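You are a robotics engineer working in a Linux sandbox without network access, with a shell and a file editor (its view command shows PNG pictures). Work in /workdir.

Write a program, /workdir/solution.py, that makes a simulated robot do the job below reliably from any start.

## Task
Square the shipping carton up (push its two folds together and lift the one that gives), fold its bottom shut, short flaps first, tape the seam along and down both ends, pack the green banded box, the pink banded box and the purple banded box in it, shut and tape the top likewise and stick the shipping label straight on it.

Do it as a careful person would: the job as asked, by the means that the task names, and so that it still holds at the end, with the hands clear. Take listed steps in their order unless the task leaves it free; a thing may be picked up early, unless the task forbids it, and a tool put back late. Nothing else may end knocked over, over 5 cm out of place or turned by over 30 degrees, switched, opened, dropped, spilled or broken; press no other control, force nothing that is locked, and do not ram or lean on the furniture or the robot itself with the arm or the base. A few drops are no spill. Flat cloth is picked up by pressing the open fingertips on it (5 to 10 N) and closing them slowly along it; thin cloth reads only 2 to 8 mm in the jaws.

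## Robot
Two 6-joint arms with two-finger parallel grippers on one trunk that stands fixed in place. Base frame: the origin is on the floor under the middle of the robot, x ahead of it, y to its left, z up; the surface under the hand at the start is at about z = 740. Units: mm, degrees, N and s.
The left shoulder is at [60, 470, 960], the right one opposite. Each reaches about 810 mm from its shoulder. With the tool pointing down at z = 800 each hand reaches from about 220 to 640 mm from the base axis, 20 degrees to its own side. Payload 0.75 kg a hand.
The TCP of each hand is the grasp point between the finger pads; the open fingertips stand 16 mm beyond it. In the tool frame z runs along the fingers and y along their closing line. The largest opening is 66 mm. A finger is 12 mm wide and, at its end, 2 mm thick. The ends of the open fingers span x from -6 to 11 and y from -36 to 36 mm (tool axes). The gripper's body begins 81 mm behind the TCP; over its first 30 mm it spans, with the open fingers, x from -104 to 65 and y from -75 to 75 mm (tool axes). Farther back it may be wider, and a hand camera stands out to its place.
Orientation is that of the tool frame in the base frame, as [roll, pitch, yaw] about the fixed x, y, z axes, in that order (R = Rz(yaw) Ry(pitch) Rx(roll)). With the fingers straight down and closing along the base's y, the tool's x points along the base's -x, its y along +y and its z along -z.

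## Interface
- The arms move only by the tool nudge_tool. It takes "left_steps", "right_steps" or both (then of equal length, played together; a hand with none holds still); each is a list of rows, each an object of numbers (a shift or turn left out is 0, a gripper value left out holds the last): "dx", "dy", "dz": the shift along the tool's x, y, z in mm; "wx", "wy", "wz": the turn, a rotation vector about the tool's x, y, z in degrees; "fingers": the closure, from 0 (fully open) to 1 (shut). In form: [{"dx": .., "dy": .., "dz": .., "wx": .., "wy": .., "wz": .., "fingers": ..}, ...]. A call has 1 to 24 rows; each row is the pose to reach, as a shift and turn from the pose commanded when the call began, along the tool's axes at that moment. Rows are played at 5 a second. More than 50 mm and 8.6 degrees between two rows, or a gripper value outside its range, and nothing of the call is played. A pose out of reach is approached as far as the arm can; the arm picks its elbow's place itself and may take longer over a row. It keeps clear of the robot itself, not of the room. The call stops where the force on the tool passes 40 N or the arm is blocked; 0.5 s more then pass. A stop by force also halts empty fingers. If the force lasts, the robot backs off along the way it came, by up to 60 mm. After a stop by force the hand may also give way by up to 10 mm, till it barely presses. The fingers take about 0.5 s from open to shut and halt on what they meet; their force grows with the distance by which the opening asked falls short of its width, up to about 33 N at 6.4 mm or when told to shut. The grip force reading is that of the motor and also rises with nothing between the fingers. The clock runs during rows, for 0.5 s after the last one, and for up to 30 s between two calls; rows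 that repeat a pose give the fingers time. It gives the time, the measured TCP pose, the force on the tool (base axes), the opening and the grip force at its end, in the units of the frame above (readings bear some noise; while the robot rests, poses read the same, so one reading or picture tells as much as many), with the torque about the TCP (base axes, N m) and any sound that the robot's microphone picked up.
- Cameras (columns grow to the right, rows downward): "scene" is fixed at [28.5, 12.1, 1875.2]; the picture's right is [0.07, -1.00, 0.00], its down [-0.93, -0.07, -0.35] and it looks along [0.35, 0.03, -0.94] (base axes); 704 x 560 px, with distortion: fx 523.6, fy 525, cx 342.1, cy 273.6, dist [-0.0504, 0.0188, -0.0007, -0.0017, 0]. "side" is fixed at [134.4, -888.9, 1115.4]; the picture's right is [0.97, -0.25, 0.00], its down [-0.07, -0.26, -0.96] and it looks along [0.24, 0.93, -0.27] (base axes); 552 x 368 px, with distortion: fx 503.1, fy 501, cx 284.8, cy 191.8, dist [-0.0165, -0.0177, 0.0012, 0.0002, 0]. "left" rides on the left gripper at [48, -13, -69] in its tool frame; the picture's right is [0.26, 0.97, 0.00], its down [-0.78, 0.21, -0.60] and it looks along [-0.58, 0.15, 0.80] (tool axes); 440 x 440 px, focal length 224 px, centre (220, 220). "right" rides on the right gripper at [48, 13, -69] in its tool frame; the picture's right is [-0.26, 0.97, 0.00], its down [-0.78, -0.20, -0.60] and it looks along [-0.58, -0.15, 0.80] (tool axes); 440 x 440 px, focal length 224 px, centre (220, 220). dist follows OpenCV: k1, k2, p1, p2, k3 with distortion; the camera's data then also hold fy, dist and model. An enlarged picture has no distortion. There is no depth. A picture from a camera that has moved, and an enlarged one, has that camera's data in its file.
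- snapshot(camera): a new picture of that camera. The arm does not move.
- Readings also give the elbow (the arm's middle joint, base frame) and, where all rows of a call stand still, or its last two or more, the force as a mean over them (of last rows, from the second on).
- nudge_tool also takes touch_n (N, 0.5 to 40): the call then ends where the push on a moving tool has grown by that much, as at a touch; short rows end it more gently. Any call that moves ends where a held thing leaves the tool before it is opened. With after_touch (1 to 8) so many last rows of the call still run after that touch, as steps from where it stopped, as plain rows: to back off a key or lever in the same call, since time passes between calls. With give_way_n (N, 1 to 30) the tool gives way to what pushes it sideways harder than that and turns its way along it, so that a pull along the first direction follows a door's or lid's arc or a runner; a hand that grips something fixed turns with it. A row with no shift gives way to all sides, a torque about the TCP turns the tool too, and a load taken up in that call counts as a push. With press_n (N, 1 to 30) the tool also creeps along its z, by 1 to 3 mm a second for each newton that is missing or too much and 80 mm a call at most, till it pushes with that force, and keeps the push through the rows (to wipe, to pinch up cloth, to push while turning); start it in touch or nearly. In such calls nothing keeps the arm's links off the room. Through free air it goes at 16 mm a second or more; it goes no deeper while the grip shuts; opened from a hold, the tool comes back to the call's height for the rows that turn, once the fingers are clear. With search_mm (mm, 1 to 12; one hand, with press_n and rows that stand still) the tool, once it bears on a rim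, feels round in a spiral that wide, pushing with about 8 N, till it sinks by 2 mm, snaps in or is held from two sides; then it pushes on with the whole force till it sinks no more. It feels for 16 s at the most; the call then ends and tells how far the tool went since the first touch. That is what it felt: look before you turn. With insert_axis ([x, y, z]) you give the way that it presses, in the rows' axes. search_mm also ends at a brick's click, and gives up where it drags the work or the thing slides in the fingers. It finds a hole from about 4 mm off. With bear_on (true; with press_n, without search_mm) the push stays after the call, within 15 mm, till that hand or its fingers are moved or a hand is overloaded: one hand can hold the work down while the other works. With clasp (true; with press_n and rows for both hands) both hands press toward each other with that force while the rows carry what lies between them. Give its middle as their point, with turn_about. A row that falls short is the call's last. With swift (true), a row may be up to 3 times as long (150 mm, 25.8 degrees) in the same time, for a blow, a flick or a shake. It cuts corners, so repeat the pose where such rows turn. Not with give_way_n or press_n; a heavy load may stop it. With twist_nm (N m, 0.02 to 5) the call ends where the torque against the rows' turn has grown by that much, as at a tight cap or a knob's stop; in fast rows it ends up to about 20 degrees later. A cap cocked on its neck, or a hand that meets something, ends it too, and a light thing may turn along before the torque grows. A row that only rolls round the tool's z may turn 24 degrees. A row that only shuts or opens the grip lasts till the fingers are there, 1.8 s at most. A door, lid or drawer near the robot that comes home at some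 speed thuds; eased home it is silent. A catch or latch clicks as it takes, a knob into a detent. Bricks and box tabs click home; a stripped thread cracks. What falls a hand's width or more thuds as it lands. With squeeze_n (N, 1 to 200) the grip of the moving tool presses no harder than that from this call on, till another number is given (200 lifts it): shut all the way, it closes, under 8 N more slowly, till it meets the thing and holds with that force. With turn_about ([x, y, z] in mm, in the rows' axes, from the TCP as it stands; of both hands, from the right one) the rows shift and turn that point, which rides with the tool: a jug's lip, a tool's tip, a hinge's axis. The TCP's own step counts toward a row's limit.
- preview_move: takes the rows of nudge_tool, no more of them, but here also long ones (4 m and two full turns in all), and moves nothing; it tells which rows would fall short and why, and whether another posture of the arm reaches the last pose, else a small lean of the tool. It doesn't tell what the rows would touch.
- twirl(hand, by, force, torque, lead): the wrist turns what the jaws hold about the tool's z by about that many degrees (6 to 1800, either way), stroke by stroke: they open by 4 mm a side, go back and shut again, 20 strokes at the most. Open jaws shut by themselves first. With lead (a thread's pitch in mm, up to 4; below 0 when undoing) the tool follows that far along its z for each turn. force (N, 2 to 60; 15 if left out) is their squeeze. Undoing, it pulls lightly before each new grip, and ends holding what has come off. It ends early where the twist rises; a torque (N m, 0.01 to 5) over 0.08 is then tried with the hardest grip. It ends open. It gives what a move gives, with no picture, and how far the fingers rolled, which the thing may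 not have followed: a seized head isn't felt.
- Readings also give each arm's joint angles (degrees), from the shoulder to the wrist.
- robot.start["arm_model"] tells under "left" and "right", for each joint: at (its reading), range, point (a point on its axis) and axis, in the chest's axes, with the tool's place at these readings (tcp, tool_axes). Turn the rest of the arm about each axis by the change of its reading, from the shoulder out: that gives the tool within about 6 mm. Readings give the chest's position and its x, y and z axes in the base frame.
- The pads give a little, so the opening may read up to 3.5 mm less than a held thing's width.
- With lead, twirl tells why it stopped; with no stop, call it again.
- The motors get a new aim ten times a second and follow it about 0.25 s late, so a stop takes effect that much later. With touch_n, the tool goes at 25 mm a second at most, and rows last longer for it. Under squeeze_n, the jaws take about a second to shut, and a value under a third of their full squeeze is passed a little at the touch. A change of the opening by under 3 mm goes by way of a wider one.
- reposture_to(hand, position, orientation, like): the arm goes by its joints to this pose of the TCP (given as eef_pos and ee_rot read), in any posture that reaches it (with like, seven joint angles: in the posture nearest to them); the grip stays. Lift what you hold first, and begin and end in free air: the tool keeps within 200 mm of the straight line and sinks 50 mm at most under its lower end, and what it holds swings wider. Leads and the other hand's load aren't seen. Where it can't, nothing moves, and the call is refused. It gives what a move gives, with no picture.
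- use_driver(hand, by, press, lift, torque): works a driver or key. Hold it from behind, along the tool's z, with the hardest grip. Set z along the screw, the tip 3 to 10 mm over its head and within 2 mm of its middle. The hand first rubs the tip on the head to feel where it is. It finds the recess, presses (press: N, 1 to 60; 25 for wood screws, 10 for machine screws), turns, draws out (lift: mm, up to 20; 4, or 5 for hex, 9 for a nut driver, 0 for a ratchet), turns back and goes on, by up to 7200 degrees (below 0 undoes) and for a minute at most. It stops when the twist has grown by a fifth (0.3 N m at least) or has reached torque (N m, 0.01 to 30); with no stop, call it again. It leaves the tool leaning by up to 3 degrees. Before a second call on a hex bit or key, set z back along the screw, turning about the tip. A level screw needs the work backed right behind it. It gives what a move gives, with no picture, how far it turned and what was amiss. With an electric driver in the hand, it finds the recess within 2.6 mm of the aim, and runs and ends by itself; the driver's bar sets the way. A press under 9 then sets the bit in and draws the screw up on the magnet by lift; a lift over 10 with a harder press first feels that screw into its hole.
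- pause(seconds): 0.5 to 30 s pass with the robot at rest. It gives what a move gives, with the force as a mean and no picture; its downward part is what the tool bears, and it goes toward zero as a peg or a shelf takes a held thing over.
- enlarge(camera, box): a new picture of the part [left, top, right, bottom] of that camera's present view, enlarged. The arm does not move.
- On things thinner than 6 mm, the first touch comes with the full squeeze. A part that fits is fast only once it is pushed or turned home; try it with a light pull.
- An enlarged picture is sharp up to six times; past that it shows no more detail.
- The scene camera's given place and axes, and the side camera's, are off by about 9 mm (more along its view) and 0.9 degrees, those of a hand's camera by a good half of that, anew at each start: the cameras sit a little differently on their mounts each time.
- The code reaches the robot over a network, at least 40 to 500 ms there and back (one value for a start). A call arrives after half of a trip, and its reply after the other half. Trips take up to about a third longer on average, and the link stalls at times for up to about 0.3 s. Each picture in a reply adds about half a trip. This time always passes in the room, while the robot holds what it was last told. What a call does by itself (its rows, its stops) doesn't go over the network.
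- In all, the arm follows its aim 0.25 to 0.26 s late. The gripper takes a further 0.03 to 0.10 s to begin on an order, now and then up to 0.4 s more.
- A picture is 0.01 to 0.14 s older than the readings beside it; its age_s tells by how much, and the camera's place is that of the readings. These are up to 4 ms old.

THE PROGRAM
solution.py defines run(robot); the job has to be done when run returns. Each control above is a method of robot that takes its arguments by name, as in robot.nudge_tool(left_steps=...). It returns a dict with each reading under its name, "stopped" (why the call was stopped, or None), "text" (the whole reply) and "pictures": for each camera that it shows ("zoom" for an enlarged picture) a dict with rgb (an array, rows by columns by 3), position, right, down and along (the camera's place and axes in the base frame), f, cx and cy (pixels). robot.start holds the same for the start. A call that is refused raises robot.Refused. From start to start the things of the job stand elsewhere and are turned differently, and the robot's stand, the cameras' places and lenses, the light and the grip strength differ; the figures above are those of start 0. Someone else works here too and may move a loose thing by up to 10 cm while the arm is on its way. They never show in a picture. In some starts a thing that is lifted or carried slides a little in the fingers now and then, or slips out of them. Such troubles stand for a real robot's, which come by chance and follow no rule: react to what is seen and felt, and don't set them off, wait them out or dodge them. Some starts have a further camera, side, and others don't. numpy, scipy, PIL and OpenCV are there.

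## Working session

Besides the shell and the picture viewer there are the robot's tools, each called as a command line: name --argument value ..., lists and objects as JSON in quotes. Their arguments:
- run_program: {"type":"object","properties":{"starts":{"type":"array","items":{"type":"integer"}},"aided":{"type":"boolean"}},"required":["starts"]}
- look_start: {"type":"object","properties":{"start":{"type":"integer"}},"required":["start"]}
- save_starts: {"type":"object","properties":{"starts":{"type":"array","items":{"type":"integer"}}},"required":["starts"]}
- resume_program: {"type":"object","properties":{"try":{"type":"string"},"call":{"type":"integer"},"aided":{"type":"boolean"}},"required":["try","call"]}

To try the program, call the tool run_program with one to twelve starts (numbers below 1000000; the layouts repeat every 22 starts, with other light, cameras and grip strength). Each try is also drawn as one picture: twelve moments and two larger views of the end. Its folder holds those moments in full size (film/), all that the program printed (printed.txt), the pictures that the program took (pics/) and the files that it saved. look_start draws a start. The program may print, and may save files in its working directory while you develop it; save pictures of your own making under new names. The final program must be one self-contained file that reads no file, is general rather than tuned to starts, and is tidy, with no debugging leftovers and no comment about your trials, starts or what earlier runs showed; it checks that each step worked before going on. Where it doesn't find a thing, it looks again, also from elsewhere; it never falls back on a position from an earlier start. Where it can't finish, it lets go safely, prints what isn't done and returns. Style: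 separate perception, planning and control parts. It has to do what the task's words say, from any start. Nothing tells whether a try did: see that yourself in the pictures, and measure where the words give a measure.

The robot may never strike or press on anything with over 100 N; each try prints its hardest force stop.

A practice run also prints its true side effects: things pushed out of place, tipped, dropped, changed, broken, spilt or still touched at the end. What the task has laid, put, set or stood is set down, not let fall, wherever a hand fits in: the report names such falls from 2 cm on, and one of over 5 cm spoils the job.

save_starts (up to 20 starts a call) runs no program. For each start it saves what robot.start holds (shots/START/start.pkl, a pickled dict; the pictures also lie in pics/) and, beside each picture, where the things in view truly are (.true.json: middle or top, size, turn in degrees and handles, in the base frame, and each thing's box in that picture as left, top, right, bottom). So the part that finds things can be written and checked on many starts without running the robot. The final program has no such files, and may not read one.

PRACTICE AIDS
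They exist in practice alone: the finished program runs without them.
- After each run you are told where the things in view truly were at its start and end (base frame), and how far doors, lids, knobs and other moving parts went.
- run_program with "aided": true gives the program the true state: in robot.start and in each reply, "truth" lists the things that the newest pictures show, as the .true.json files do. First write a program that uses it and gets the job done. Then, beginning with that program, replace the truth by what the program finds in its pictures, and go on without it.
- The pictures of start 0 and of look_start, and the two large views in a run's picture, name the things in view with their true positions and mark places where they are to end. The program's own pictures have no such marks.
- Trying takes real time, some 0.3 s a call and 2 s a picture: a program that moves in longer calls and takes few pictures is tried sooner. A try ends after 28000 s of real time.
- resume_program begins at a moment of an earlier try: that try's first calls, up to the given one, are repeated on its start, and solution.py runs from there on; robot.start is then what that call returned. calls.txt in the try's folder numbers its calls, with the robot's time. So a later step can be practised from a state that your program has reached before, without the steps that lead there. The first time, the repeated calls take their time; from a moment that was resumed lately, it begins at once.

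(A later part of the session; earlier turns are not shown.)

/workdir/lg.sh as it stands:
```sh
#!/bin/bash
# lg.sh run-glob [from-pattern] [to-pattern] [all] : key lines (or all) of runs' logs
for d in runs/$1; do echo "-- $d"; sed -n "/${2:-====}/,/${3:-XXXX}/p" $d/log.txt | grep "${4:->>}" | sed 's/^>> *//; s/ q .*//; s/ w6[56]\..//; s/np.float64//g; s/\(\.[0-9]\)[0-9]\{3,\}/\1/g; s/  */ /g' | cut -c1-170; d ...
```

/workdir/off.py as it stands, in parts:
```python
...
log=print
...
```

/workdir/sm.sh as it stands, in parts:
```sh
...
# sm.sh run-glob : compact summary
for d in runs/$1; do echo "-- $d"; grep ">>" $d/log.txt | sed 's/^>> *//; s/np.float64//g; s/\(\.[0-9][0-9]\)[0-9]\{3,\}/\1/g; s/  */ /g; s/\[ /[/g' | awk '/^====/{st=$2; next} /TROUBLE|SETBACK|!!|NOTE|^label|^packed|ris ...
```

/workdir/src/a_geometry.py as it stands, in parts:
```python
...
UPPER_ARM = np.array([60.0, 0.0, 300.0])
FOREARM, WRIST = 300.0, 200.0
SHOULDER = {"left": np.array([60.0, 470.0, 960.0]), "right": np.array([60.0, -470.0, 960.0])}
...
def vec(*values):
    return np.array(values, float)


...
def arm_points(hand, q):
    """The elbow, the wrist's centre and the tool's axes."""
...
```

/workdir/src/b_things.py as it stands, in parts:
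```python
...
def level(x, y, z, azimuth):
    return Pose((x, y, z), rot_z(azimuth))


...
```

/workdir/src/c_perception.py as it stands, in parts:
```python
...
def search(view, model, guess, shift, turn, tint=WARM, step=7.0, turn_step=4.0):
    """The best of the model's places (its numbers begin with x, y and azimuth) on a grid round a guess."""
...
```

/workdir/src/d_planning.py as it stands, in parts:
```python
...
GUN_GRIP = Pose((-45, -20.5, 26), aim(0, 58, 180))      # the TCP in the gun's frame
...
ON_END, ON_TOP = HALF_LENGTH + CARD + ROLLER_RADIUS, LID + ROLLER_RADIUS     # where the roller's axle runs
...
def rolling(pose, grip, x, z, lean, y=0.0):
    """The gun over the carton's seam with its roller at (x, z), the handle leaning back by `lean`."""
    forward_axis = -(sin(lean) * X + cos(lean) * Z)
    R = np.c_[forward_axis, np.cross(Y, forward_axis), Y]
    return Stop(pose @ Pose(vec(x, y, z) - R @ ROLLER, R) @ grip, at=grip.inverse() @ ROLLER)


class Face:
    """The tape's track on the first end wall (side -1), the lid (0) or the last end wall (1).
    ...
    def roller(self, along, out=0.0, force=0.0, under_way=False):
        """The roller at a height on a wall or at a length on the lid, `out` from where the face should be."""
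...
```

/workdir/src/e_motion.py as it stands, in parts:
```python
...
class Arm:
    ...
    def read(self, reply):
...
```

run_program --starts '[113,89,117]' --aided true

```text
start 113: the program ran to its end; ended at 1245 s after 699 calls; force stops 0; side effects: none; picture: runs/080_start113/film.png
truly, at the start (base frame, mm): shipping carton middle [418.0, 101.0, 742.0], turned -97.0 degrees; green banded box middle [569.0, 420.0, 800.0], turned 103.0 degrees; shipping carton inside top [360.0, 108.0, 826.0], turned -97.0 degrees; pink banded box middle [472.0, 394.0, 800.0], turned 105.0 degrees; purple banded box middle [376.0, 368.0, 800.0], turned 107.0 degrees; shipping label middle [397.0, -402.0, 821.0], turned -97.0 degrees; shipping carton back wall middle [398.0, -63.0, 751.0], turned to 178.0 degrees (shut 90.0, open 0.0); shipping carton back bottom flap middle [292.0, -49.0, 751.0], turned to 0.0 degrees (shut 90.0, open 0.0); shipping carton right bottom flap middle [291.0, -87.0, 745.0], turned to -0.0 degrees (shut 90.0, open 0.0); shipping carton right wall middle [393.0, -100.0, 745.0], turned to 2.0 degrees (shut 90.0, open 0.0); shipping carton front bottom flap middle [313.0, 114.0, 742.0], turned to 0.0 degrees (shut 90.0, open 0.0); shipping carton back top flap middle [503.0, -76.0, 751.0], turned to 0.0 degrees (shut 90.0, open 0.0); shipping carton left wall middle [423.0, 138.0, 749.0], turned to 2.0 degrees (shut 90.0, open 0.0); shipping carton left bottom flap middle [321.0, 151.0, 749.0], turned to 0.0 degrees (shut 90.0, open 0.0); shipping carton front top flap middle [524.0, 88.0, 742.0], turned to 0.0 degrees (shut 90.0, open 0.0); shipping carton left top flap middle [525.0, 125.0, 749.0], turned to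 0.0 degrees (shut 90.0, open 0.0)
truly, at the end (base frame, mm): shipping carton middle [401.0, 30.0, 806.0], turned -35.0 degrees; green banded box middle [427.0, -85.0, 801.0], turned -124.0 degrees; shipping carton inside top [353.0, -39.0, 748.0], turned -35.0 degrees; pink banded box middle [282.0, 10.0, 801.0], turned -122.0 degrees; purple banded box middle [353.0, -37.0, 797.0], turned -125.0 degrees; shipping label middle [397.0, -401.0, 821.0], turned -97.0 degrees; shipping carton back top flap middle [328.0, -83.0, 897.0], turned to 52.3 degrees (shut 90.0, open 0.0); label feeder middle [423.0, -404.0, 783.0], turned -97.0 degrees; shipping carton right top flap middle [420.0, -86.0, 868.0], turned to 88.5 degrees (shut 90.0, open 0.0); red tape gun middle [416.0, -256.0, 775.0], turned -2.0 degrees; shipping carton back wall middle [309.0, -111.0, 806.0], turned to 91.5 degrees (shut 90.0, open 0.0); tape gun board middle [421.0, -334.0, 743.0], turned -97.0 degrees; shipping carton front top flap middle [385.0, 8.0, 902.0], turned to 41.6 degrees (shut 90.0, open 0.0); goods board middle [472.0, 394.0, 743.0], turned 105.0 degrees; shipping carton left top flap middle [290.0, 6.0, 869.0], turned to 88.1 degrees (shut 90.0, open 0.0); shipping carton right wall middle [455.0, -109.0, 806.0], turned to 88.5 degrees (shut 90.0, open 0.0)
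truly, parts that move: shipping carton back wall turns from 90 (shut) to 0 (open) degrees: 178 at the start, 45 to 178 on the way, 91.5 at the end; shipping carton back bottom flap turns from 90 (shut) to 0 (open) degrees: 0 at the start, -0.6 to 90.5 on the way, 90 at the end; shipping carton right bottom flap turns from 90 (shut) to 0 (open) degrees: -0 at the start, -0 to 153.9 on the way, 89.7 at the end; shipping carton right wall turns from 90 (shut) to 0 (open) degrees: 2 at the start, 2 to 135 on the way, 88.5 at the end; shipping carton front bottom flap turns from 90 (shut) to 0 (open) degrees: 0 at the start, -0.5 to 90.4 on the way, 90 at the end; shipping carton back top flap turns from 90 (shut) to 0 (open) degrees: 0 at the start, -1.5 to 90.3 on the way, 52.3 at the end; shipping carton left wall turns from 90 (shut) to 0 (open) degrees: 2 at the start, 2 to 135 on the way, 88.5 at the end; shipping carton left bottom flap turns from 90 (shut) to 0 (open) degrees: 0 at the start, 0 to 153.4 on the way, 89.7 at the end
Setback: the robot stopped in row 8 (right hand): the arm was blocked (hand on something outside); the commanded pose is now the measured one
Setback: the robot stopped in row 8 (right hand): the arm was blocked (hand on something outside); the commanded pose is now the measured one

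start 89: the program ran to its end; ended at 1409 s after 610 calls; force stops 0; side effects: none; picture: runs/080_start89/film.png
truly, at the start (base frame, mm): shipping carton middle [478.0, 113.0, 742.0], turned -90.0 degrees; green banded box middle [399.0, 466.0, 800.0], turned -107.0 degrees; shipping carton inside top [419.0, 113.0, 826.0], turned -90.0 degrees; pink banded box middle [496.0, 440.0, 800.0], turned -105.0 degrees; purple banded box middle [593.0, 414.0, 800.0], turned -103.0 degrees; shipping label middle [513.0, -417.0, 821.0], turned -90.0 degrees; shipping carton back bottom flap middle [371.0, -52.0, 751.0], turned to 0.0 degrees (shut 90.0, open 0.0); shipping carton right bottom flap middle [375.0, -90.0, 745.0], turned to -0.0 degrees (shut 90.0, open 0.0); shipping carton front bottom flap middle [371.0, 113.0, 742.0], turned to 0.0 degrees (shut 90.0, open 0.0); shipping carton left bottom flap middle [375.0, 151.0, 749.0], turned to 0.0 degrees (shut 90.0, open 0.0); shipping carton back wall middle [478.0, -52.0, 751.0], turned to 178.0 degrees (shut 90.0, open 0.0); shipping carton right wall middle [478.0, -90.0, 745.0], turned to 2.0 degrees (shut 90.0, open 0.0); shipping carton left wall middle [478.0, 151.0, 749.0], turned to 2.0 degrees (shut 90.0, open 0.0); goods board middle [496.0, 440.0, 743.0], turned -105.0 degrees; shipping carton back top flap middle [585.0, -52.0, 751.0], turned to 0.0 degrees (shut 90.0, open 0.0); shipping carton front top flap middle [585.0, 113.0, 742.0], turned to 0.0 degrees (shut 90.0, open 0.0)
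truly, at the end (base frame, mm): shipping carton middle [397.0, 41.0, 806.0], turned -34.0 degrees; green banded box middle [418.0, -69.0, 801.0], turned -123.0 degrees; shipping carton inside top [350.0, -29.0, 748.0], turned -34.0 degrees; pink banded box middle [287.0, 18.0, 801.0], turned -121.0 degrees; purple banded box middle [346.0, -29.0, 797.0], turned -122.0 degrees; shipping label middle [513.0, -417.0, 821.0], turned -90.0 degrees; shipping carton back top flap middle [321.0, -73.0, 899.0], turned to 48.2 degrees (shut 90.0, open 0.0); shipping carton right top flap middle [417.0, -73.0, 869.0], turned to 87.2 degrees (shut 90.0, open 0.0); shipping carton back wall middle [304.0, -99.0, 806.0], turned to 90.1 degrees (shut 90.0, open 0.0); shipping carton front top flap middle [379.0, 15.0, 898.0], turned to 49.8 degrees (shut 90.0, open 0.0); shipping carton left top flap middle [284.0, 15.0, 869.0], turned to 87.2 degrees (shut 90.0, open 0.0); shipping carton right wall middle [452.0, -97.0, 806.0], turned to 89.9 degrees (shut 90.0, open 0.0); label feeder middle [539.0, -417.0, 783.0], turned -90.0 degrees; red tape gun middle [520.0, -270.0, 775.0], turned 5.0 degrees; shipping carton left wall middle [249.0, 38.0, 806.0], turned to 89.9 degrees (shut 90.0, open 0.0); tape gun board middle [528.0, -347.0, 743.0], turned -90.0 degrees
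truly, parts that move: shipping carton back bottom flap turns from 90 (shut) to 0 (open) degrees: 0 at the start, 0 to 90.4 on the way, 90 at the end; shipping carton right bottom flap turns from 90 (shut) to 0 (open) degrees: -0 at the start, -0 to 148 on the way, 89.7 at the end; shipping carton front bottom flap turns from 90 (shut) to 0 (open) degrees: 0 at the start, 0 to 90.4 on the way, 90 at the end; shipping carton left bottom flap turns from 90 (shut) to 0 (open) degrees: 0 at the start, 0 to 151.1 on the way, 89.7 at the end; shipping carton back wall turns from 90 (shut) to 0 (open) degrees: 178 at the start, 45 to 178 on the way, 90.1 at the end; shipping carton right wall turns from 90 (shut) to 0 (open) degrees: 2 at the start, 2 to 135 on the way, 89.9 at the end; shipping carton left wall turns from 90 (shut) to 0 (open) degrees: 2 at the start, 2 to 135 on the way, 89.9 at the end; shipping carton back top flap turns from 90 (shut) to 0 (open) degrees: 0 at the start, -1.5 to 90.3 on the way, 48.2 at the end
Setback: the robot stopped in row 8 (right hand): the arm was blocked (hand on something outside); the commanded pose is now the measured one

start 117: the program ran to its end; ended at 639 s after 271 calls; force stops 0; side effects: none; picture: runs/080_start117/film.png
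truly, at the start (base frame, mm): green banded box middle [567.0, 348.0, 800.0], turned -10.0 degrees; shipping carton inside top [367.0, 161.0, 826.0], turned -120.0 degrees; pink banded box middle [581.0, 447.0, 800.0], turned -8.0 degrees; purple banded box middle [596.0, 546.0, 800.0], turned -6.0 degrees; shipping label middle [399.0, -411.0, 821.0], turned -96.0 degrees; shipping carton back wall middle [334.0, -11.0, 751.0], turned to 178.0 degrees (shut 90.0, open 0.0); shipping carton right wall middle [315.0, -43.0, 745.0], turned to 2.0 degrees (shut 90.0, open 0.0); shipping carton back bottom flap middle [242.0, 43.0, 751.0], turned to 0.0 degrees (shut 90.0, open 0.0); shipping carton back top flap middle [426.0, -64.0, 751.0], turned to 0.0 degrees (shut 90.0, open 0.0); shipping carton right top flap middle [403.0, -95.0, 745.0], turned to -0.0 degrees (shut 90.0, open 0.0); shipping carton front bottom flap middle [325.0, 186.0, 742.0], turned to 0.0 degrees (shut 90.0, open 0.0); shipping carton left wall middle [436.0, 164.0, 749.0], turned to 2.0 degrees (shut 90.0, open 0.0); shipping carton left bottom flap middle [348.0, 216.0, 749.0], turned to 0.0 degrees (shut 90.0, open 0.0); shipping carton front top flap middle [509.0, 78.0, 742.0], turned to 0.0 degrees (shut 90.0, open 0.0); red tape gun middle [413.0, -270.0, 775.0], turned -1.0 degrees; shipping carton left top flap middle [525.0, 112.0, 749.0], turned to 0.0 degrees (shut 90.0, open 0.0)
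truly, at the end (base frame, mm): shipping carton middle [622.0, -167.0, 894.0], turned 27.0 degrees; green banded box middle [567.0, 348.0, 800.0], turned -10.0 degrees; shipping carton inside top [583.0, -90.0, 949.0], turned 27.0 degrees; pink banded box middle [581.0, 447.0, 800.0], turned -8.0 degrees; purple banded box middle [596.0, 546.0, 800.0], turned -6.0 degrees; shipping label middle [399.0, -411.0, 821.0], turned -96.0 degrees; shipping carton left wall middle [474.0, -147.0, 891.0], turned to 90.7 degrees (shut 90.0, open 0.0); shipping carton left bottom flap middle [510.0, -126.0, 949.0], turned to 93.7 degrees (shut 90.0, open 0.0); label feeder middle [425.0, -414.0, 783.0], turned -96.0 degrees; red tape gun middle [414.0, -264.0, 775.0], turned -1.0 degrees; tape gun board middle [421.0, -343.0, 743.0], turned -96.0 degrees; shipping carton front bottom flap middle [602.0, -127.0, 957.0], turned to 90.2 degrees (shut 90.0, open 0.0); shipping carton left top flap middle [475.0, -150.0, 788.0], turned to -0.0 degrees (shut 90.0, open 0.0); shipping carton back bottom flap middle [561.0, -53.0, 954.0], turned to 90.4 degrees (shut 90.0, open 0.0); shipping carton back wall middle [543.0, -17.0, 888.0], turned to 89.3 degrees (shut 90.0, open 0.0)
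truly, parts that move: shipping carton back wall turns from 90 (shut) to 0 (open) degrees: 178 at the start, 45 to 178 on the way, 89.3 at the end; shipping carton right wall turns from 90 (shut) to 0 (open) degrees: 2 at the start, 2 to 135 on the way, 90.7 at the end; shipping carton back bottom flap turns from 90 (shut) to 0 (open) degrees: 0 at the start, 0 to 90.5 on the way, 90.4 at the end; shipping carton back top flap turns from 90 (shut) to 0 (open) degrees: 0 at the start, -0.3 to 3.1 on the way, -0.3 at the end; shipping carton right top flap turns from 90 (shut) to 0 (open) degrees: -0 at the start, -0 to -0 on the way, -0 at the end; shipping carton front bottom flap turns from 90 (shut) to 0 (open) degrees: 0 at the start, 0 to 90.5 on the way, 90.2 at the end; shipping carton left wall turns from 90 (shut) to 0 (open) degrees: 2 at the start, 2 to 135 on the way, 90.7 at the end; shipping carton left bottom flap turns from 90 (shut) to 0 (open) degrees: 0 at the start, -0.2 to 154.1 on the way, 93.7 at the end
Setback: the right arm cannot reach [ 78. 170. 968.]
Setback: the carton is not to be seen as it should be
Setback: the carton is not to be seen as it should be
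Setback: the carton is not to be seen as it should be
Setback: the carton is not to be seen as it should be
TROUBLE in seal the carton is not to be seen as it should be
```

```bash
cd /workdir; for s in 113 89; do grep 'RESULT\|SETBACK\|====.*c1\|loaded\|!! #' runs/080_start$s/log.txt | sed 's/np.float64//g; s/\(\.[0-9]\)[0-9]\{3,\}/\1/g; s/  */ /g' | cut -c1-150; done; ./lg.sh '080_start117' '==== seal' | cut -c1-160 | head -60
```

```text
>> !! #364 ['stopped in row 3 (left hand): the held thing left the tool; the commanded pose is now the measured one']
>> ==== c1 #382 t747
>> loaded [-11.1 17.2 3. ] [ -3.1 -12.2 1.3] [-1.1 2.8 -1.8] [-0.5 -0.7 -1.7]
>> RESULT (9, 4, 0.09) [-1.1 -4.1 -1.3] 8
>> loaded [-7.2 -3.2 -6.6] [ -0.9 -15.9 -0.1] [ 1.2 -1.7 -1.7] [ 0.5 -5.9 -0.6]
>> RESULT (13, 4, 0.09) [ 2.6 -5. -1. ] 8
>> loaded [-6.7 -3.9 -5.3] [ -0.4 -16.2 -2.3] [-3.9 -7.8 2. ] [ 0.2 -6.5 1. ]
>> RESULT (13, 4, 0.09) [ 0.8 -8.4 2.2] 14
>> loaded [-12.7 17.1 -0.6] [ 4.3 -11.9 -2.3] [3.4 0.8 2.5] [ 2.1 -4.5 -3.1]
>> RESULT (13, 10, 0.09) [ 7.6 2.1 -3.6] 17
>> loaded [-5. -3.9 -5.8] [ -1.3 -16.2 -0.6] [-1.5 -8. 0.3] [ 0.9 -8.3 2. ]
>> RESULT (13, 10, 0.09) [ 1.7 -7.9 0.8] 10
>> !! #460 ['stopped in row 13 (right hand): the arm was blocked (hand on something outside); the commanded pose is now the measured one']
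>> !! #461 ['stopped in row 8 (right hand): the arm was blocked (hand on something outside); the commanded pose is now the measured one']
>> SETBACK the robot stopped in row 8 (right hand): the arm was blocked (hand on something outside); the commanded pose is now the measured one
>> loaded [-11.8 18.5 2. ] [ -1.7 -14.5 -0.2] [19.9 10.5 2.6] [ 8.3 -12.6 2.1]
>> RESULT (9, 4, 0.09) [13.8 -0. -5.5] 28
>> !! #487 ['stopped in row 5 (right hand): the arm was blocked (hand on something outside); the commanded pose is now the measured one']
>> loaded [-12. 12.2 0.4] [28.3 0.3 -3.6] [-1.1 -1. 8.8] [4.4 3.7 8.3]
>> RESULT (13, 4, 0.09) [ 3.1 -0.5 -3.4] 12
>> loaded [-6.6 -4.8 -5.5] [ 0.4 -17.4 2.1] [-1.7 -6.3 -4.4] [ 1.2 -5.8 -0.2]
>> RESULT (13, 4, 0.09) [ -0.6 -10.6 2.3] 17
>> loaded [-11.8 15.4 -1.5] [ 0.6 -15.6 0. ] [ 3.5 0. -2.4] [ 1.7 -5.4 -0.2]
>> RESULT (13, 10, 0.09) [ 6.3 0.1 -3.3] 15
>> loaded [-5.7 -5.2 -5.3] [ -0.5 -16. 0.6] [-1.3 -4.2 -3.9] [ 1. -4.5 3.9]
>> RESULT (13, 10, 0.09) [-0.8 -7.6 1.1] 10
>> !! #542 ['stopped in row 13 (right hand): the arm was blocked (hand on something outside); the commanded pose is now the measured one']
>> !! #543 ['stopped in row 8 (right hand): the arm was blocked (hand on something outside); the commanded pose is now the measured one']
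>> SETBACK the robot stopped in row 8 (right hand): the arm was blocked (hand on something outside); the commanded pose is now the measured one
>> loaded [-10. 16.9 1.7] [ -3.2 -13.4 2.2] [ 3.7 -2.6 1.3] [ 4.5 -5.2 3.4]
>> RESULT (9, 4, 0.09) [ 8.5 0.8 -4.7] 21
>> loaded [-11.7 18.1 2.6] [ 0.3 -16.2 1.6] [ 7.2 -0.7 3.4] [ 4.1 -8. 2.1]
>> RESULT (13, 4, 0.09) [ 7. 3.5 -4. ] 18
>> loaded [-4.9 -5.6 -4.4] [ 0.6 -15.1 -0.8] [-1.1 -4.8 1.1] [ 1.3 -5.1 -0.5]
>> RESULT (13, 4, 0.09) [ 0.7 -7. 0.8] 9
>> loaded [-14.4 20.8 2.6] [ 0.4 -14. -1.8] [ 2.9 -3.2 3.4] [ 3.5 -5. 1.1]
>> RESULT (13, 10, 0.09) [ 8. 2.9 -4.1] 19
>> loaded [-4.2 -4.4 -4. ] [ 4.3 -14.2 -1.3] [-0.6 -5.8 -0.4] [ 2. -5.3 -0.6]
>> RESULT (13, 10, 0.09) [ 1.1 -7.2 0.6] 9
>> !! #623 ['stopped in row 13 (right hand): the arm was blocked (hand on something outside); the commanded pose is now the measured one']
>> !! #625 ['stopped in row 1 (right hand): the arm was blocked (hand on something outside); the commanded pose is now the measured one']
>> loaded [-9.9 15.9 1.8] [20.8 3.8 0.6] [1.9 0.7 7.8] [-25.1 31.8 18.9]
>> RESULT (16, 10, 0.09) [14. -0.5 -4.3] 25
>> loaded [-9.5 16.2 1.6] [11.2 -7.1 -4.7] [-5.1 -0.2 -1.7] [ 9. -3.4 3.6]
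>> RESULT (13, 4, 0.09) [-18.5 0.9 -3.6] 28
>> loaded [-15.4 20. 3.6] [ 2.1 -15.5 2. ] [ 7.2 4.2 -2.3] [ 2.2 -9.3 -3.3]
>> RESULT (13, 4, 0.09) [ 1.9 -11.5 1. ] 14
>> loaded [12.8 11.6 -4.5] [ -9.6 -26.5 2.9] [-3.8 1.6 -5.1] [ 0. -0.1 4.5]
>> RESULT (13, 10, 0.05) [-38.2 1.7 -2.9] 46
>> loaded [-14.9 19.5 1.9] [ 1. -16.4 1.6] [ 6.8 4.9 -2.2] [ 1.2 -8.9 -0.3]
>> RESULT (13, 10, 0.05) [ 0.1 -13.1 -1.6] 17
>> ==== c1 #377 t927
>> loaded [-13.7 18.5 1.8] [ -3. -12.1 1.6] [-1.7 5.1 -6.1] [-1.6 -2.1 -0.4]
>> RESULT (9, 4, 0.09) [0.5 3.1 0.6] 5
>> loaded [-16. 17.3 0. ] [29.3 0.9 -7.2] [-3.9 -1.7 -2.8] [-1.6 -3.6 -5.6]
>> RESULT (13, 4, 0.09) [-0. -0.6 -0.6] 2
>> loaded [-8.1 -4.6 -5.5] [ -2.4 -17.8 -0.6] [-5.2 -8.5 1.1] [ 0.8 -6.5 -1.6]
>> RESULT (13, 4, 0.09) [ -5.6 -13. 4.5] 26
>> loaded [-12.8 12.2 -2.7] [ -1.7 -15.2 -1. ] [-0.4 0.3 -6.7] [-1.4 -6.8 -1.9]
>> RESULT (13, 10, 0.09) [2.8 0.7 1.5] 7
>> loaded [-8.5 -3.5 -4.2] [ -0.3 -15.5 -0.3] [-3.2 -7.5 0.7] [ 3.1 -5.3 1.9]
>> RESULT (13, 10, 0.09) [ -3.4 -11.4 4.2] 23
>> !! #456 ['stopped in row 13 (right hand): the arm was blocked (hand on something outside); the commanded pose is now the measured one']
>> !! #457 ['stopped in row 8 (right hand): the arm was blocked (hand on something outside); the commanded pose is now the measured one']
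>> SETBACK the robot stopped in row 8 (right hand): the arm was blocked (hand on something outside); the commanded pose is now the measured one
>> loaded [-10.4 15.8 1.9] [ -5.4 -14. 0.6] [ 4.3 3.4 -2.3] [ 2.1 -6.2 1.3]
>> RESULT (9, 4, 0.09) [ 3.9 -0.7 -0.8] 6
>> loaded [-11.6 14.1 -1.4] [ -0.4 -16.1 -0.6] [ 3.3 2.3 -4. ] [ 1.5 -6.6 0. ]
>> RESULT (13, 4, 0.09) [ 3.7 -0. -0.1] 4
>> loaded [-6.5 -4.9 -6.2] [ -1.5 -16.9 0.4] [-2.1 -7.3 0.1] [ 2.1 -6.5 0.7]
>> RESULT (13, 4, 0.09) [ -3.8 -12.2 4.1] 23
>> loaded [-10.6 9.9 -3.8] [ 4.3 -13.7 -1.9] [ 1.4 3.7 -9.4] [ 0.1 -4.3 -1.7]
>> RESULT (13, 10, 0.09) [ 1.3 0.1 -1.4] 5
>> loaded [-7. -3.3 -4.6] [ -0.2 -16.8 -1.7] [-2.9 -8.3 0.6] [ 3. -6.6 -0.1]
>> RESULT (13, 10, 0.09) [ -1.8 -10.7 4.2] 22
>> !! #539 ['stopped in row 13 (right hand): the arm was blocked (hand on something outside); the commanded pose is now the measured one']
>> loaded [-5.1 -7. -1.3] [24.9 1.3 -3. ] [ 0.9 -19.2 17.8] [-7.9 5. 4.3]
>> RESULT (16, 10, 0.09) [-12.3 7.3 -3.1] 22
>> loaded [11.2 12.3 -4. ] [-10.7 -27.7 0.7] [ 8.9 -1.4 1.3] [ 8.4 -5.6 2.2]
>> RESULT (13, 4, 0.09) [-21. -2. -3.5] 30
>> loaded [-17.3 20.6 3.4] [ 1.2 -14.2 0.6] [ 1.5 4.3 -3.4] [ 0. -4.8 -0.2]
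>> RESULT (13, 4, 0.09) [-0.8 -4.5 1.4] 8
>> loaded [ 1.9 12.8 -1.6] [12. -7.4 -5.6] [ 0.6 -3.9 2.8] [18.6 -8.8 -0.4]
>> RESULT (13, 10, 0.05) [-17.5 -2.4 -1.1] 21
>> loaded [-15.9 21.2 2.3] [ 0.3 -13.9 1.3] [ 0.7 3.4 -4.6] [ 0.7 -3.5 0. ]
>> RESULT (13, 10, 0.05) [-0.6 -4.1 -0.7] 6
-- runs/080_start117
==== seal #144 t368
#145 true [374.9 24.2 888.2] az 93.3 up [ 0 0 -100] th 91 baB=54 frB=54 leB=94 riB=93
seen [371.3 27.6 93.3 89.5] 1.00 0.93
#147 true [374.9 24.2 888.1] az 93.3 up [ 0 0 -100] th 91 baB=54 frB=54 leB=94 riB=93
check [371.1 27.6 93.3 89.5] 1.00 0.92
#158 true [359.5 -35.3 888.2] az 144.9 up [ 0 0 -100] th 91 baB=53 frB=53 leB=94 riB=93
seen [356. -32.5 145.3 90.3] 1.00 0.80
homed [ 412.6 -264.2 -1.3] [ 414.2 -262.6 -1.2] 0.95 0.93
homed [ 414.2 -262.6 -1.2] [ 414.5 -262.7 -1.2] 0.86 0.96
gun width 21.8 33.4
#171 true [359.6 -35.3 888.1] az 144.9 up [ 0 0 -100] th 91 baB=53 frB=53 riB=93
seen [356.1 -32.7 145.1 90.2] 1.00 0.80
#174 true [359.6 -35.2 888.1] az 144.9 up [ 0 0 -100] th 91 baB=53 frB=53 leB=94 riB=93
check [356.5 -31.5 144.6 90.1] 0.55 0.88
top 3.7
#182 true [360.7 -33.3 887.9] az 144.9 up [ 0 0 -100] th 91 baB=90 frB=90 leB=94 riB=93 baT=3
gun aside [ 0.8 0.1 -5.3] 2.8 0.83 0.70
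tape -1 58 out -1 [ 0.8 2.5 -8.1] 21.9 rr
over lid [-0.8 -0.2 0.9]
tape 0 -55 out 2 [ 0.7 5.6 -0.6] 21.8 rrr
tape 0 0 out 1 [ 3.5 4.7 -0.3] 21.8 rrr
tape 0 56 out 1 [ 5.5 1.5 -0.3] 21.8 rrr
tape 0 112 out 1 [ 9. 2.3 -0.7] 21.8 rr
#218 true [360. -33.3 887.8] az 144.9 up [ 0 0 -100] th 91 baB=90 frB=90 leB=94 baT=2
gun aside [12.6 -0.5 -7.4] 0.6 0.89 0.83
tape 1 8 out -1 [-0.2 1.4 9.9] 21.9 rr
SETBACK the right arm cannot reach [ 78. 170. 968.]
homed [ 414.5 -262.7 -1.2] [ 416.8 -256.4 -1.4] 0.96 0.96
#239 true [582.4 -91.9 891. ] az -153.0 up [ 2 -3 -100] th 91 baB=90 frB=90 leB=94
seen [370.1 -9.1 149.1 90.4] 0.00 0.00
#240 true [582.4 -91.9 891. ] az -153.0 up [ 2 -3 -100] th 91 baB=90 frB=90 leB=94
seen [ 387.4 -135. 130. 88.1] 1.00 0.13
seen [ 482.5 -157.5 140.6 90.1] 0.00 0.00
seen [484.1 35.9 114.9 89.1] 0.37 0.19
SETBACK the carton is not to be seen as it should be
homed [ 416.8 -256.4 -1.4] [ 416.3 -256.8 -1.1] 0.90 0.98
#248 true [582.4 -91.9 891. ] az -153.0 up [ 2 -3 -100] th 91 baB=90 frB=90 leB=94
seen [372. -10. 153.3 89.8] 0.00 0.00
#249 true [582.4 -91.9 891. ] az -153.0 up [ 2 -3 -100] th 91 baB=90 frB=90 leB=94
seen [ 392.4 -134.4 127.9 88.3] 1.00 0.11
seen [ 475.5 -157.5 156.6 90.1] 0.00 0.00
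seen [475.8 13. 125.4 88.6] 0.37 0.23
SETBACK the carton is not to be seen as it should be
homed [ 416.3 -256.8 -1.1] [ 415.7 -256.6 -1.3] 0.91 0.97
#257 true [582.4 -91.9 891. ] az -153.0 up [ 2 -3 -100] th 91 baB=90 frB=90 leB=94
seen [375.5 -9.4 149.4 89.4] 0.00 0.00
#258 true [582.4 -91.9 891. ] az -153.0 up [ 2 -3 -100] th 91 baB=90 frB=90 leB=94
seen [ 391.2 -134.6 128.5 88.2] 1.00 0.12
seen [ 482.5 -157.5 140.6 90.1] 0.00 0.00
seen [480.1 31.8 113.6 88.8] 0.37 0.21
SETBACK the carton is not to be seen as it should be
homed [ 415.7 -256.6 -1.3] [ 415.8 -256.6 -1.3] 0.91 0.91
#266 true [582.4 -91.9 891. ] az -153.0 up [ 2 -3 -100] th 91 baB=90 frB=90 leB=94
seen [372.1 -10. 153.3 89.8] 0.00 0.00
#267 true [582.4 -91.9 891. ] az -153.0 up [ 2 -3 -100] th 91 baB=90 frB=90 leB=94
seen [ 390.6 -135. 128.8 88.8] 1.00 0.11
seen [ 482.5 -157.5 160.6 90.1] 0.00 0.00
seen [484.5 36.5 114.7 89.1] 0.36 0.18
SETBACK the carton is not to be seen as it should be
```

```bash
cd /workdir; sed -n '/tape 0 112/,/homed/p' runs/080_start117/log.txt | cut -c1-200 | sed 's/np.float64//g; s/\(\.[0-9]\)[0-9]\{3,\}/\1/g; s/  */ /g'; cat runs/080_start117/printed.txt; cat tmp/t5.py | head -30; ls -la --time-style=full-iso runs/080_start117/ck_* runs/080_start113/ck_* runs/080_start89/ck_* | awk '{print $7,$9}' | cut -c1-8,19-
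```

```text
>> tape 0 112 out 1 [ 9. 2.3 -0.7] 21.8 rr
 #214 t512 r tip 190 111 1118 err -8.1 0.5 7.4 r1.7 F 2 -16 -8 w21.8 q 97 28 61 -68 69 30
 #215 t517 r tip 125 157 1044 err -7.5 1.8 10.2 r2.4 F 0 2 0 w21.8 q 105 51 42 -86 82 19
 #216 t520 r tip 111 167 1010 err -7.6 2.4 6.3 r2.2 F 6 -21 -3 w21.8 q 106 60 37 -91 84 15
 #217 t521 r tip 111 167 997 err -7.9 1.9 6.7 r2.1 F 0 -3 -1 w21.8 q 106 60 38 -91 84 16
>> #218 true [360. -33.3 887.8] az 144.9 up [ 0 0 -100] th 91 baB=90 frB=90 leB=94 baT=2
>> gun aside [12.6 -0.5 -7.4] 0.6 0.89 0.83
 #219 t524 r tip 98 170 999 err -8.2 1.7 5.7 r2.4 F 8 -23 -2 w21.8 q 108 64 31 -90 86 13
 #220 t525 r tip 98 170 999 err -5.4 0.6 2.2 r1.7 F -7 22 -8 w21.8 q 107 64 32 -90 86 13
 #221 t526 r tip 98 170 999 err -2.3 1.3 7.9 r1.4 F 3 -11 -6 w21.8 q 107 64 30 -90 86 11
 #222 t528 r tip 98 170 999 err -0.5 0.5 -2.8 r0.6 F -4 10 -7 w21.8 q 107 64 32 -89 86 12
 #223 t529 r tip 110 161 999 err -0.1 -1.3 -2.8 r0.9 F -14 30 -8 w21.9 q 106 59 42 -90 86 17
 !! ['heard: rip']
 #224 t530 r tip 112 160 999 err -1.5 -0.6 -3.0 r1.0 F -15 30 -10 w21.9 q 106 59 42 -90 86 17
 #225 t532 r tip 112 160 977 err -1.1 -0.7 6.9 r1.1 F -4 -1 0 w21.9 q 106 60 43 -91 85 19
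 #226 t534 r tip 113 162 958 err -0.8 -0.9 8.8 r0.8 F -5 2 0 w21.9 q 106 61 43 -91 85 21
 !! ['heard: rip']
>> tape 1 8 out -1 [-0.2 1.4 9.9] 21.9 rr
>> SETBACK the right arm cannot reach [ 78. 170. 968.]
 #227 t540 r tip 336 -95 979 err 0.2 -4.9 1.7 r0.8 F 1 3 -11 w22.1 q 51 -1 114 11 29 -75
 !! ['heard: snap']
 #228 t546 r tip 398 -266 933 err -0.7 2.7 -1.4 r1.1 F 16 7 -4 w22.0 q 25 25 82 11 94 -144
 #229 t547 r tip 398 -266 933 err -0.1 -1.6 -1.2 r0.3 F 16 7 -5 w22.0 q 24 24 82 11 94 -144
 #230 t552 r tip 368 -282 762 err 4.0 6.2 5.5 r1.3 F 3 0 2 w21.9 q 47 21 138 -106 26 -36
 #231 t553 r tip 368 -282 760 err 3.9 5.5 4.5 r1.4 F 2 0 3 w21.9 q 47 21 139 -108 27 -34
 #233 t558 r tip 368 -282 912 err -2.6 5.4 5.4 r1.7 F 2 1 -6 w52.7 q 48 -7 133 -49 37 -99
 #234 t563 l tip 371 63 1087 err 3.5 0.5 -3.7 r0.5 F 2 -2 -6 w0.0 q 37 14 77 44 71 -73
 #234 t563 r tip 351 -277 1090 err -3.3 -1.8 2.8 r0.8 F 0 2 -5 w52.7 q 50 -21 110 -32 68 -124
 #235 t568 l tip 320 320 1080 err 0.6 -1.4 3.1 r0.7 F 8 -3 3 w0.0 q 24 -24 109 9 75 -28
 #235 t568 r tip 320 -320 1080 err -2.0 -1.7 3.3 r1.0 F 2 2 -4 w52.7 q 25 -24 109 5 77 -27
 #236 t574 r tip 378 -282 928 err 0.8 2.9 -0.1 r0.9 F 0 1 4 w46.0 q 45 -6 127 -40 41 -112
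>> homed [ 414.5 -262.7 -1.2] [ 416.8 -256.4 -1.4] 0.96 0.96
Setback: the right arm cannot reach [ 78. 170. 968.]
Setback: the carton is not to be seen as it should be
Setback: the carton is not to be seen as it should be
Setback: the carton is not to be seen as it should be
Setback: the carton is not to be seen as it should be
TROUBLE in seal the carton is not to be seen as it should be
exec(open('/workdir/off.py').read()); sys.path.insert(0,'/workdir'); from tr import *
def layout(s):
    T=truth(s); boxes=[vec(*T[c+' banded box']['centre'][:2],T[c+' banded box']['yaw']) for c in BAND_TONES]; l=T['shipping label']; L=level(*l['centre'][:2],0,l['yaw']+90)
    return boxes,vec(*(L@vec(1,145,0))[:2],l['yaw']+95),vec(*l['centre'][:2],l['yaw']+90)
def comp(plan):
    o=[]
    for h,s in zip(HANDS,plan.at_folds(plan.HEIGHTS,0,1,90)):
        q=inverse(h,s.pose); J=jacobian(h,q,s.pose@s.at); d=J@((s.push@J)/1000/STIFFNESS); o+=[np.linalg.norm(d)]
    return o
if __name__=='__main__':
  for s in range(22):
    O=obstacles(*layout(s)); t=time.time(); p,asd=squaring_place(O); plan=Squaring(p,asd); hand=skin(hand_solids(0))
    stops=plan.at_folds(plan.HEIGHTS,out=12)+plan.opened(35,0)+plan.opened(60,0)+plan.opened(85,0)
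    print(s,p,asd,np.round(comp(plan),1).tolist(),round(min(o.distance(stops[1].pose@vec(11,0,16)-Z*50) for o in O)),[round(min(o.distance(st.pose@hand) for o in O if o.high[2]>746)) for st in stops],round(min(o.distance(skin(flat_carton(p))*[1,1,0]+[0,0,700]) for o in O)),'%.1fs'%(time.time()-t))
12:38:02 runs/080_start113/ck_bottom.txt
13:19:48 runs/080_start113/ck_c1.txt
12:29:55 runs/080_start113/ck_calibrate.txt
12:51:10 runs/080_start113/ck_flip.txt
12:53:25 runs/080_start113/ck_green.txt
12:54:44 runs/080_start113/ck_pink.txt
12:56:35 runs/080_start113/ck_purple.txt
12:48:48 runs/080_start113/ck_seal.txt
12:34:18 runs/080_start113/ck_square.txt
12:35:13 runs/080_start113/ck_stand.txt
12:30:19 runs/080_start113/ck_stock.txt
13:00:13 runs/080_start113/ck_top.txt
12:40:31 runs/080_start117/ck_bottom.txt
12:30:12 runs/080_start117/ck_calibrate.txt
12:34:32 runs/080_start117/ck_square.txt
12:35:32 runs/080_start117/ck_stand.txt
12:30:37 runs/080_start117/ck_stock.txt
12:39:32 runs/080_start89/ck_bottom.txt
13:23:11 runs/080_start89/ck_c1.txt
12:30:27 runs/080_start89/ck_calibrate.txt
12:54:42 runs/080_start89/ck_flip.txt
12:58:24 runs/080_start89/ck_green.txt
13:00:40 runs/080_start89/ck_pink.txt
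13:02:53 runs/080_start89/ck_purple.txt
12:52:22 runs/080_start89/ck_seal.txt
12:35:14 runs/080_start89/ck_square.txt
12:36:11 runs/080_start89/ck_stand.txt
12:30:56 runs/080_start89/ck_stock.txt
13:06:16 runs/080_start89/ck_top.txt
```

```bash
cd /workdir && for r in 074_start80 074_start90 077_start112 077_start113 077_start117 077_start123; do echo $r $(ls -tr runs/$r/ck_* | while read f; do echo -n "$(basename $f .txt | cut -c4-):$(date -r $f +%H:%M) "; done); done; ls -la --time-style=full-iso runs/075_start101 runs/075_start111 | awk '{print $7,$9}' | cut -c1-8,19-; nproc; uptime
```

```text
074_start80 calibrate:06:47 stock:06:48 square:06:50 stand:06:51 bottom:06:52 seal:06:56 flip:06:57 green:06:58 pink:06:59 purple:06:59 top:07:01 seal2:07:05 label:07:06 last:07:06
074_start90 calibrate:06:48 stock:06:48 square:06:50 stand:06:51 bottom:06:52 seal:06:57 flip:06:58 green:06:59 pink:07:00 purple:07:01 top:07:02 seal2:07:06 label:07:08 last:07:08
077_start112 calibrate:08:25 stock:08:26 square:08:28 stand:08:28 bottom:08:29 seal:08:33 flip:08:34 green:08:35 pink:08:35 purple:08:36 top:08:37 seal2:08:41 label:08:42
077_start113 calibrate:08:26 stock:08:26 square:08:28 stand:08:28 bottom:08:29 seal:08:33 flip:08:33 green:08:34 pink:08:35 purple:08:35 top:08:36
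077_start117 calibrate:08:26 stock:08:26 square:08:29 stand:08:29 bottom:08:30 seal:08:34 flip:08:34 green:08:35 pink:08:36 purple:08:37 top:08:38 seal2:08:41 label:08:42
077_start123 calibrate:08:25 stock:08:25 square:08:27 stand:08:27 bottom:08:28 seal:08:31 flip:08:32 green:08:33 pink:08:34 purple:08:34 top:08:35 seal2:08:38 label:08:40
 
 
12:02:31 .
12:27:54 ..
00:00:00 calls.txt
00:00:00 film.png
07:32:30 printed.txt
07:14:34 solution.py
 
 
 
12:02:28 .
12:27:54 ..
00:00:00 calls.txt
00:00:00 film.png
07:34:28 printed.txt
07:16:06 solution.py
2
 13:30:20 up  1:31,  0 users,  load average: 0.00, 0.00, 0.00
```

```bash
cd /workdir && cat > tmp/o3.py <<'E'
exec(open('off.py').read())
def reach(s): return np.linalg.norm(s.pose@(Z*-WRIST)-SHOULDER['right'])
print(WRIST, np.linalg.norm(UPPER_ARM)+FOREARM)
for z in (888,806):
  print('z',z)
  for place in ((355,-28,147),(356,-32,145),(360,-15,142.7),(361,-27,139),(358,-27,152),(355,-45,147),(345,-45,143)):
    pose=level(*place[:2],z,place[2]); o=[]
    for side,leans in ((-1,(-62,-52,-42)),(1,(81,68,58,48))):
        o+=['|']+['%d:%.0f'%(l,max(reach(rolling(pose,GUN_GRIP,side*(ON_END+15),a,l)) for a in (8,62))) for l in leans]
    o+=['| lid']+['%.0f'%reach(Face(pose,GUN_GRIP,0).roller(a,12)) for a in (-104,112)]
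    o+=['via']+['%.0f'%reach(rolling(pose,GUN_GRIP,*a)) for a in ((-195,80,-10,60),(-165,40,-30),(-136,83,-45),(126,ON_TOP+4,45),(146,ON_TOP,62),(160,120,30),(-160,120,-20),(-195,120,-10,40))]
    print(place,*o)
E
python3 tmp/o3.py
```

```text
200.0 605.9411708155671
z 888
(355, -28, 147) | -62:572 -52:564 -42:555 | 81:564 68:557 58:549 48:539 | lid 503 503 via 506 541 555 530 554 552 563 542
(356, -32, 145) | -62:558 -52:552 -42:543 | 81:574 68:566 58:558 48:547 | lid 496 506 via 496 530 542 537 562 558 553 532
(360, -15, 142.7) | -62:548 -52:542 -42:535 | 81:606 68:597 58:587 48:575 | lid 500 527 via 491 524 535 564 592 583 549 528
(361, -27, 139) | -62:521 -52:517 -42:511 | 81:619 68:609 58:599 48:586 | lid 485 530 via 471 500 511 573 604 590 529 509
(358, -27, 152) | -62:608 -52:600 -42:589 | 81:529 68:523 58:517 48:510 | lid 520 489 via 535 573 588 504 522 530 589 569
(355, -45, 147) | -62:570 -52:562 -42:552 | 81:548 68:541 58:533 48:523 | lid 495 489 via 503 538 552 515 538 538 558 538
(345, -45, 143) | -62:532 -52:526 -42:518 | 81:579 68:570 58:560 48:548 | lid 478 501 via 475 506 518 537 565 557 531 512
z 806
(355, -28, 147) | -62:565 -52:550 -42:534 | 81:564 68:544 58:529 48:513 | lid 457 458 via 465 517 532 498 534 510 522 497
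(356, -32, 145) | -62:551 -52:537 -42:521 | 81:574 68:553 58:538 48:521 | lid 450 461 via 454 505 519 506 543 516 512 486
(360, -15, 142.7) | -62:541 -52:527 -42:513 | 81:606 68:585 58:569 48:551 | lid 454 485 via 448 498 512 534 574 543 508 482
(361, -27, 139) | -62:514 -52:501 -42:488 | 81:619 68:598 58:581 48:562 | lid 438 487 via 426 473 486 544 586 550 486 461
(358, -27, 152) | -62:602 -52:586 -42:569 | 81:529 68:509 58:496 48:482 | lid 476 443 via 496 550 566 470 501 486 551 526
(355, -45, 147) | -62:563 -52:547 -42:531 | 81:548 68:527 58:513 48:497 | lid 449 443 via 462 513 529 482 518 495 518 493
(345, -45, 143) | -62:525 -52:511 -42:496 | 81:579 68:557 58:541 48:523 | lid 430 456 via 431 479 494 506 546 515 489 464
```

```bash
cd /workdir && cat > tmp/o4.py <<'E'
exec(open('off.py').read())
import re
def reach(q3): 
    return np.linalg.norm(arm_points('right',vec(0,0,q3,0,0,0))[1]-SHOULDER['right'])
for f in sorted(glob.glob('runs/07[347]_*/log.txt')):
    L=open(f).read().split('\n'); st=''
    for i,l in enumerate(L):
        if '====' in l: st=l.split()[2]
        m=re.search(r'!! #(\d+).*\((\w+) hand\).*limit at 40',l)
        if m:
            p=[x for x in L[max(0,i-3):i] if '#%s '%m[1] in x and ' %s tip'%m[2][0] in x]
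            if p:
                q=list(map(int,p[0].split(' q ')[1].split())); print(f[5:17],st,m[1],m[2][0],p[0].split('tip')[1].split('err')[0],'reach %.0f'%reach(q[2]),q)
E
python3 tmp/o4.py
```

```text
073_start66/ seal2 523 r  185 116 1091  reach 570 [103, 60, 51, -80, 78, 37]
073_start80/ seal 209 r  125 165 997  reach 573 [103, 56, 49, -85, 82, 23]
073_start80/ seal 215 r  180 125 1140  reach 578 [104, 59, 46, -83, 82, 25]
073_start81/ seal 207 r  178 122 1139  reach 570 [105, 57, 51, -84, 81, 26]
073_start82/ seal 205 r  181 118 1139  reach 568 [104, 57, 52, -83, 81, 30]
073_start82/ seal2 417 r  632 -169 874  reach 581 [8, 67, 44, 81, 77, -38]
073_start82/ seal2 540 r  633 -156 870  reach 580 [10, 67, 45, 82, 75, -38]
073_start82/ seal2 590 r  195 117 1092  reach 541 [102, 52, 65, -81, 71, 48]
073_start83/ seal2 487 r  195 121 1092  reach 560 [103, 57, 56, -81, 73, 43]
073_start84/ seal 233 r  172 122 1141  reach 575 [106, 59, 48, -88, 80, 27]
073_start84/ seal2 458 r  622 -185 872  reach 556 [9, 61, 58, 79, 73, -46]
073_start85/ seal2 469 r  193 116 1092  reach 558 [103, 57, 57, -82, 76, 39]
074_start82/ seal 202 r  176 120 1138  reach 568 [104, 56, 52, -83, 81, 31]
074_start84/ seal 213 r  172 120 1142  reach 572 [106, 58, 50, -88, 80, 28]
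074_start84/ seal 214 r  165 125 1125  reach 568 [106, 58, 52, -88, 80, 29]
074_start89/ seal2 509 r  191 119 1092  reach 562 [103, 58, 55, -81, 75, 44]
074_start90/ seal 227 r  182 122 1138  reach 570 [104, 58, 51, -84, 83, 26]
077_start112 seal2 471 r  127 166 922  reach 570 [103, 62, 51, -87, 82, 31]
077_start112 seal2 476 r  197 115 1092  reach 556 [102, 55, 58, -81, 76, 41]
077_start112 seal2 477 r  193 117 1084  reach 554 [102, 54, 59, -80, 76, 42]
077_start113 seal 160 r  623 -173 952  reach 570 [9, 56, 51, 77, 76, -37]
077_start114 top 350 l  310 167 891  reach 281 [26, 9, 136, 90, 52, -81]
077_start114 seal2 410 r  633 -187 870  reach 558 [8, 62, 57, 85, 74, -48]
077_start115 seal 207 r  117 173 997  reach 577 [105, 58, 47, -89, 79, 21]
077_start115 seal 215 r  184 123 1139  reach 573 [104, 58, 49, -86, 77, 26]
077_start120 seal 166 r  631 -152 952  reach 591 [11, 64, 37, 74, 81, -30]
077_start120 seal 167 r  631 -152 952  reach 590 [11, 64, 38, 74, 80, -31]
077_start120 seal2 569 r  190 108 1093  reach 543 [103, 54, 64, -86, 73, 46]
```

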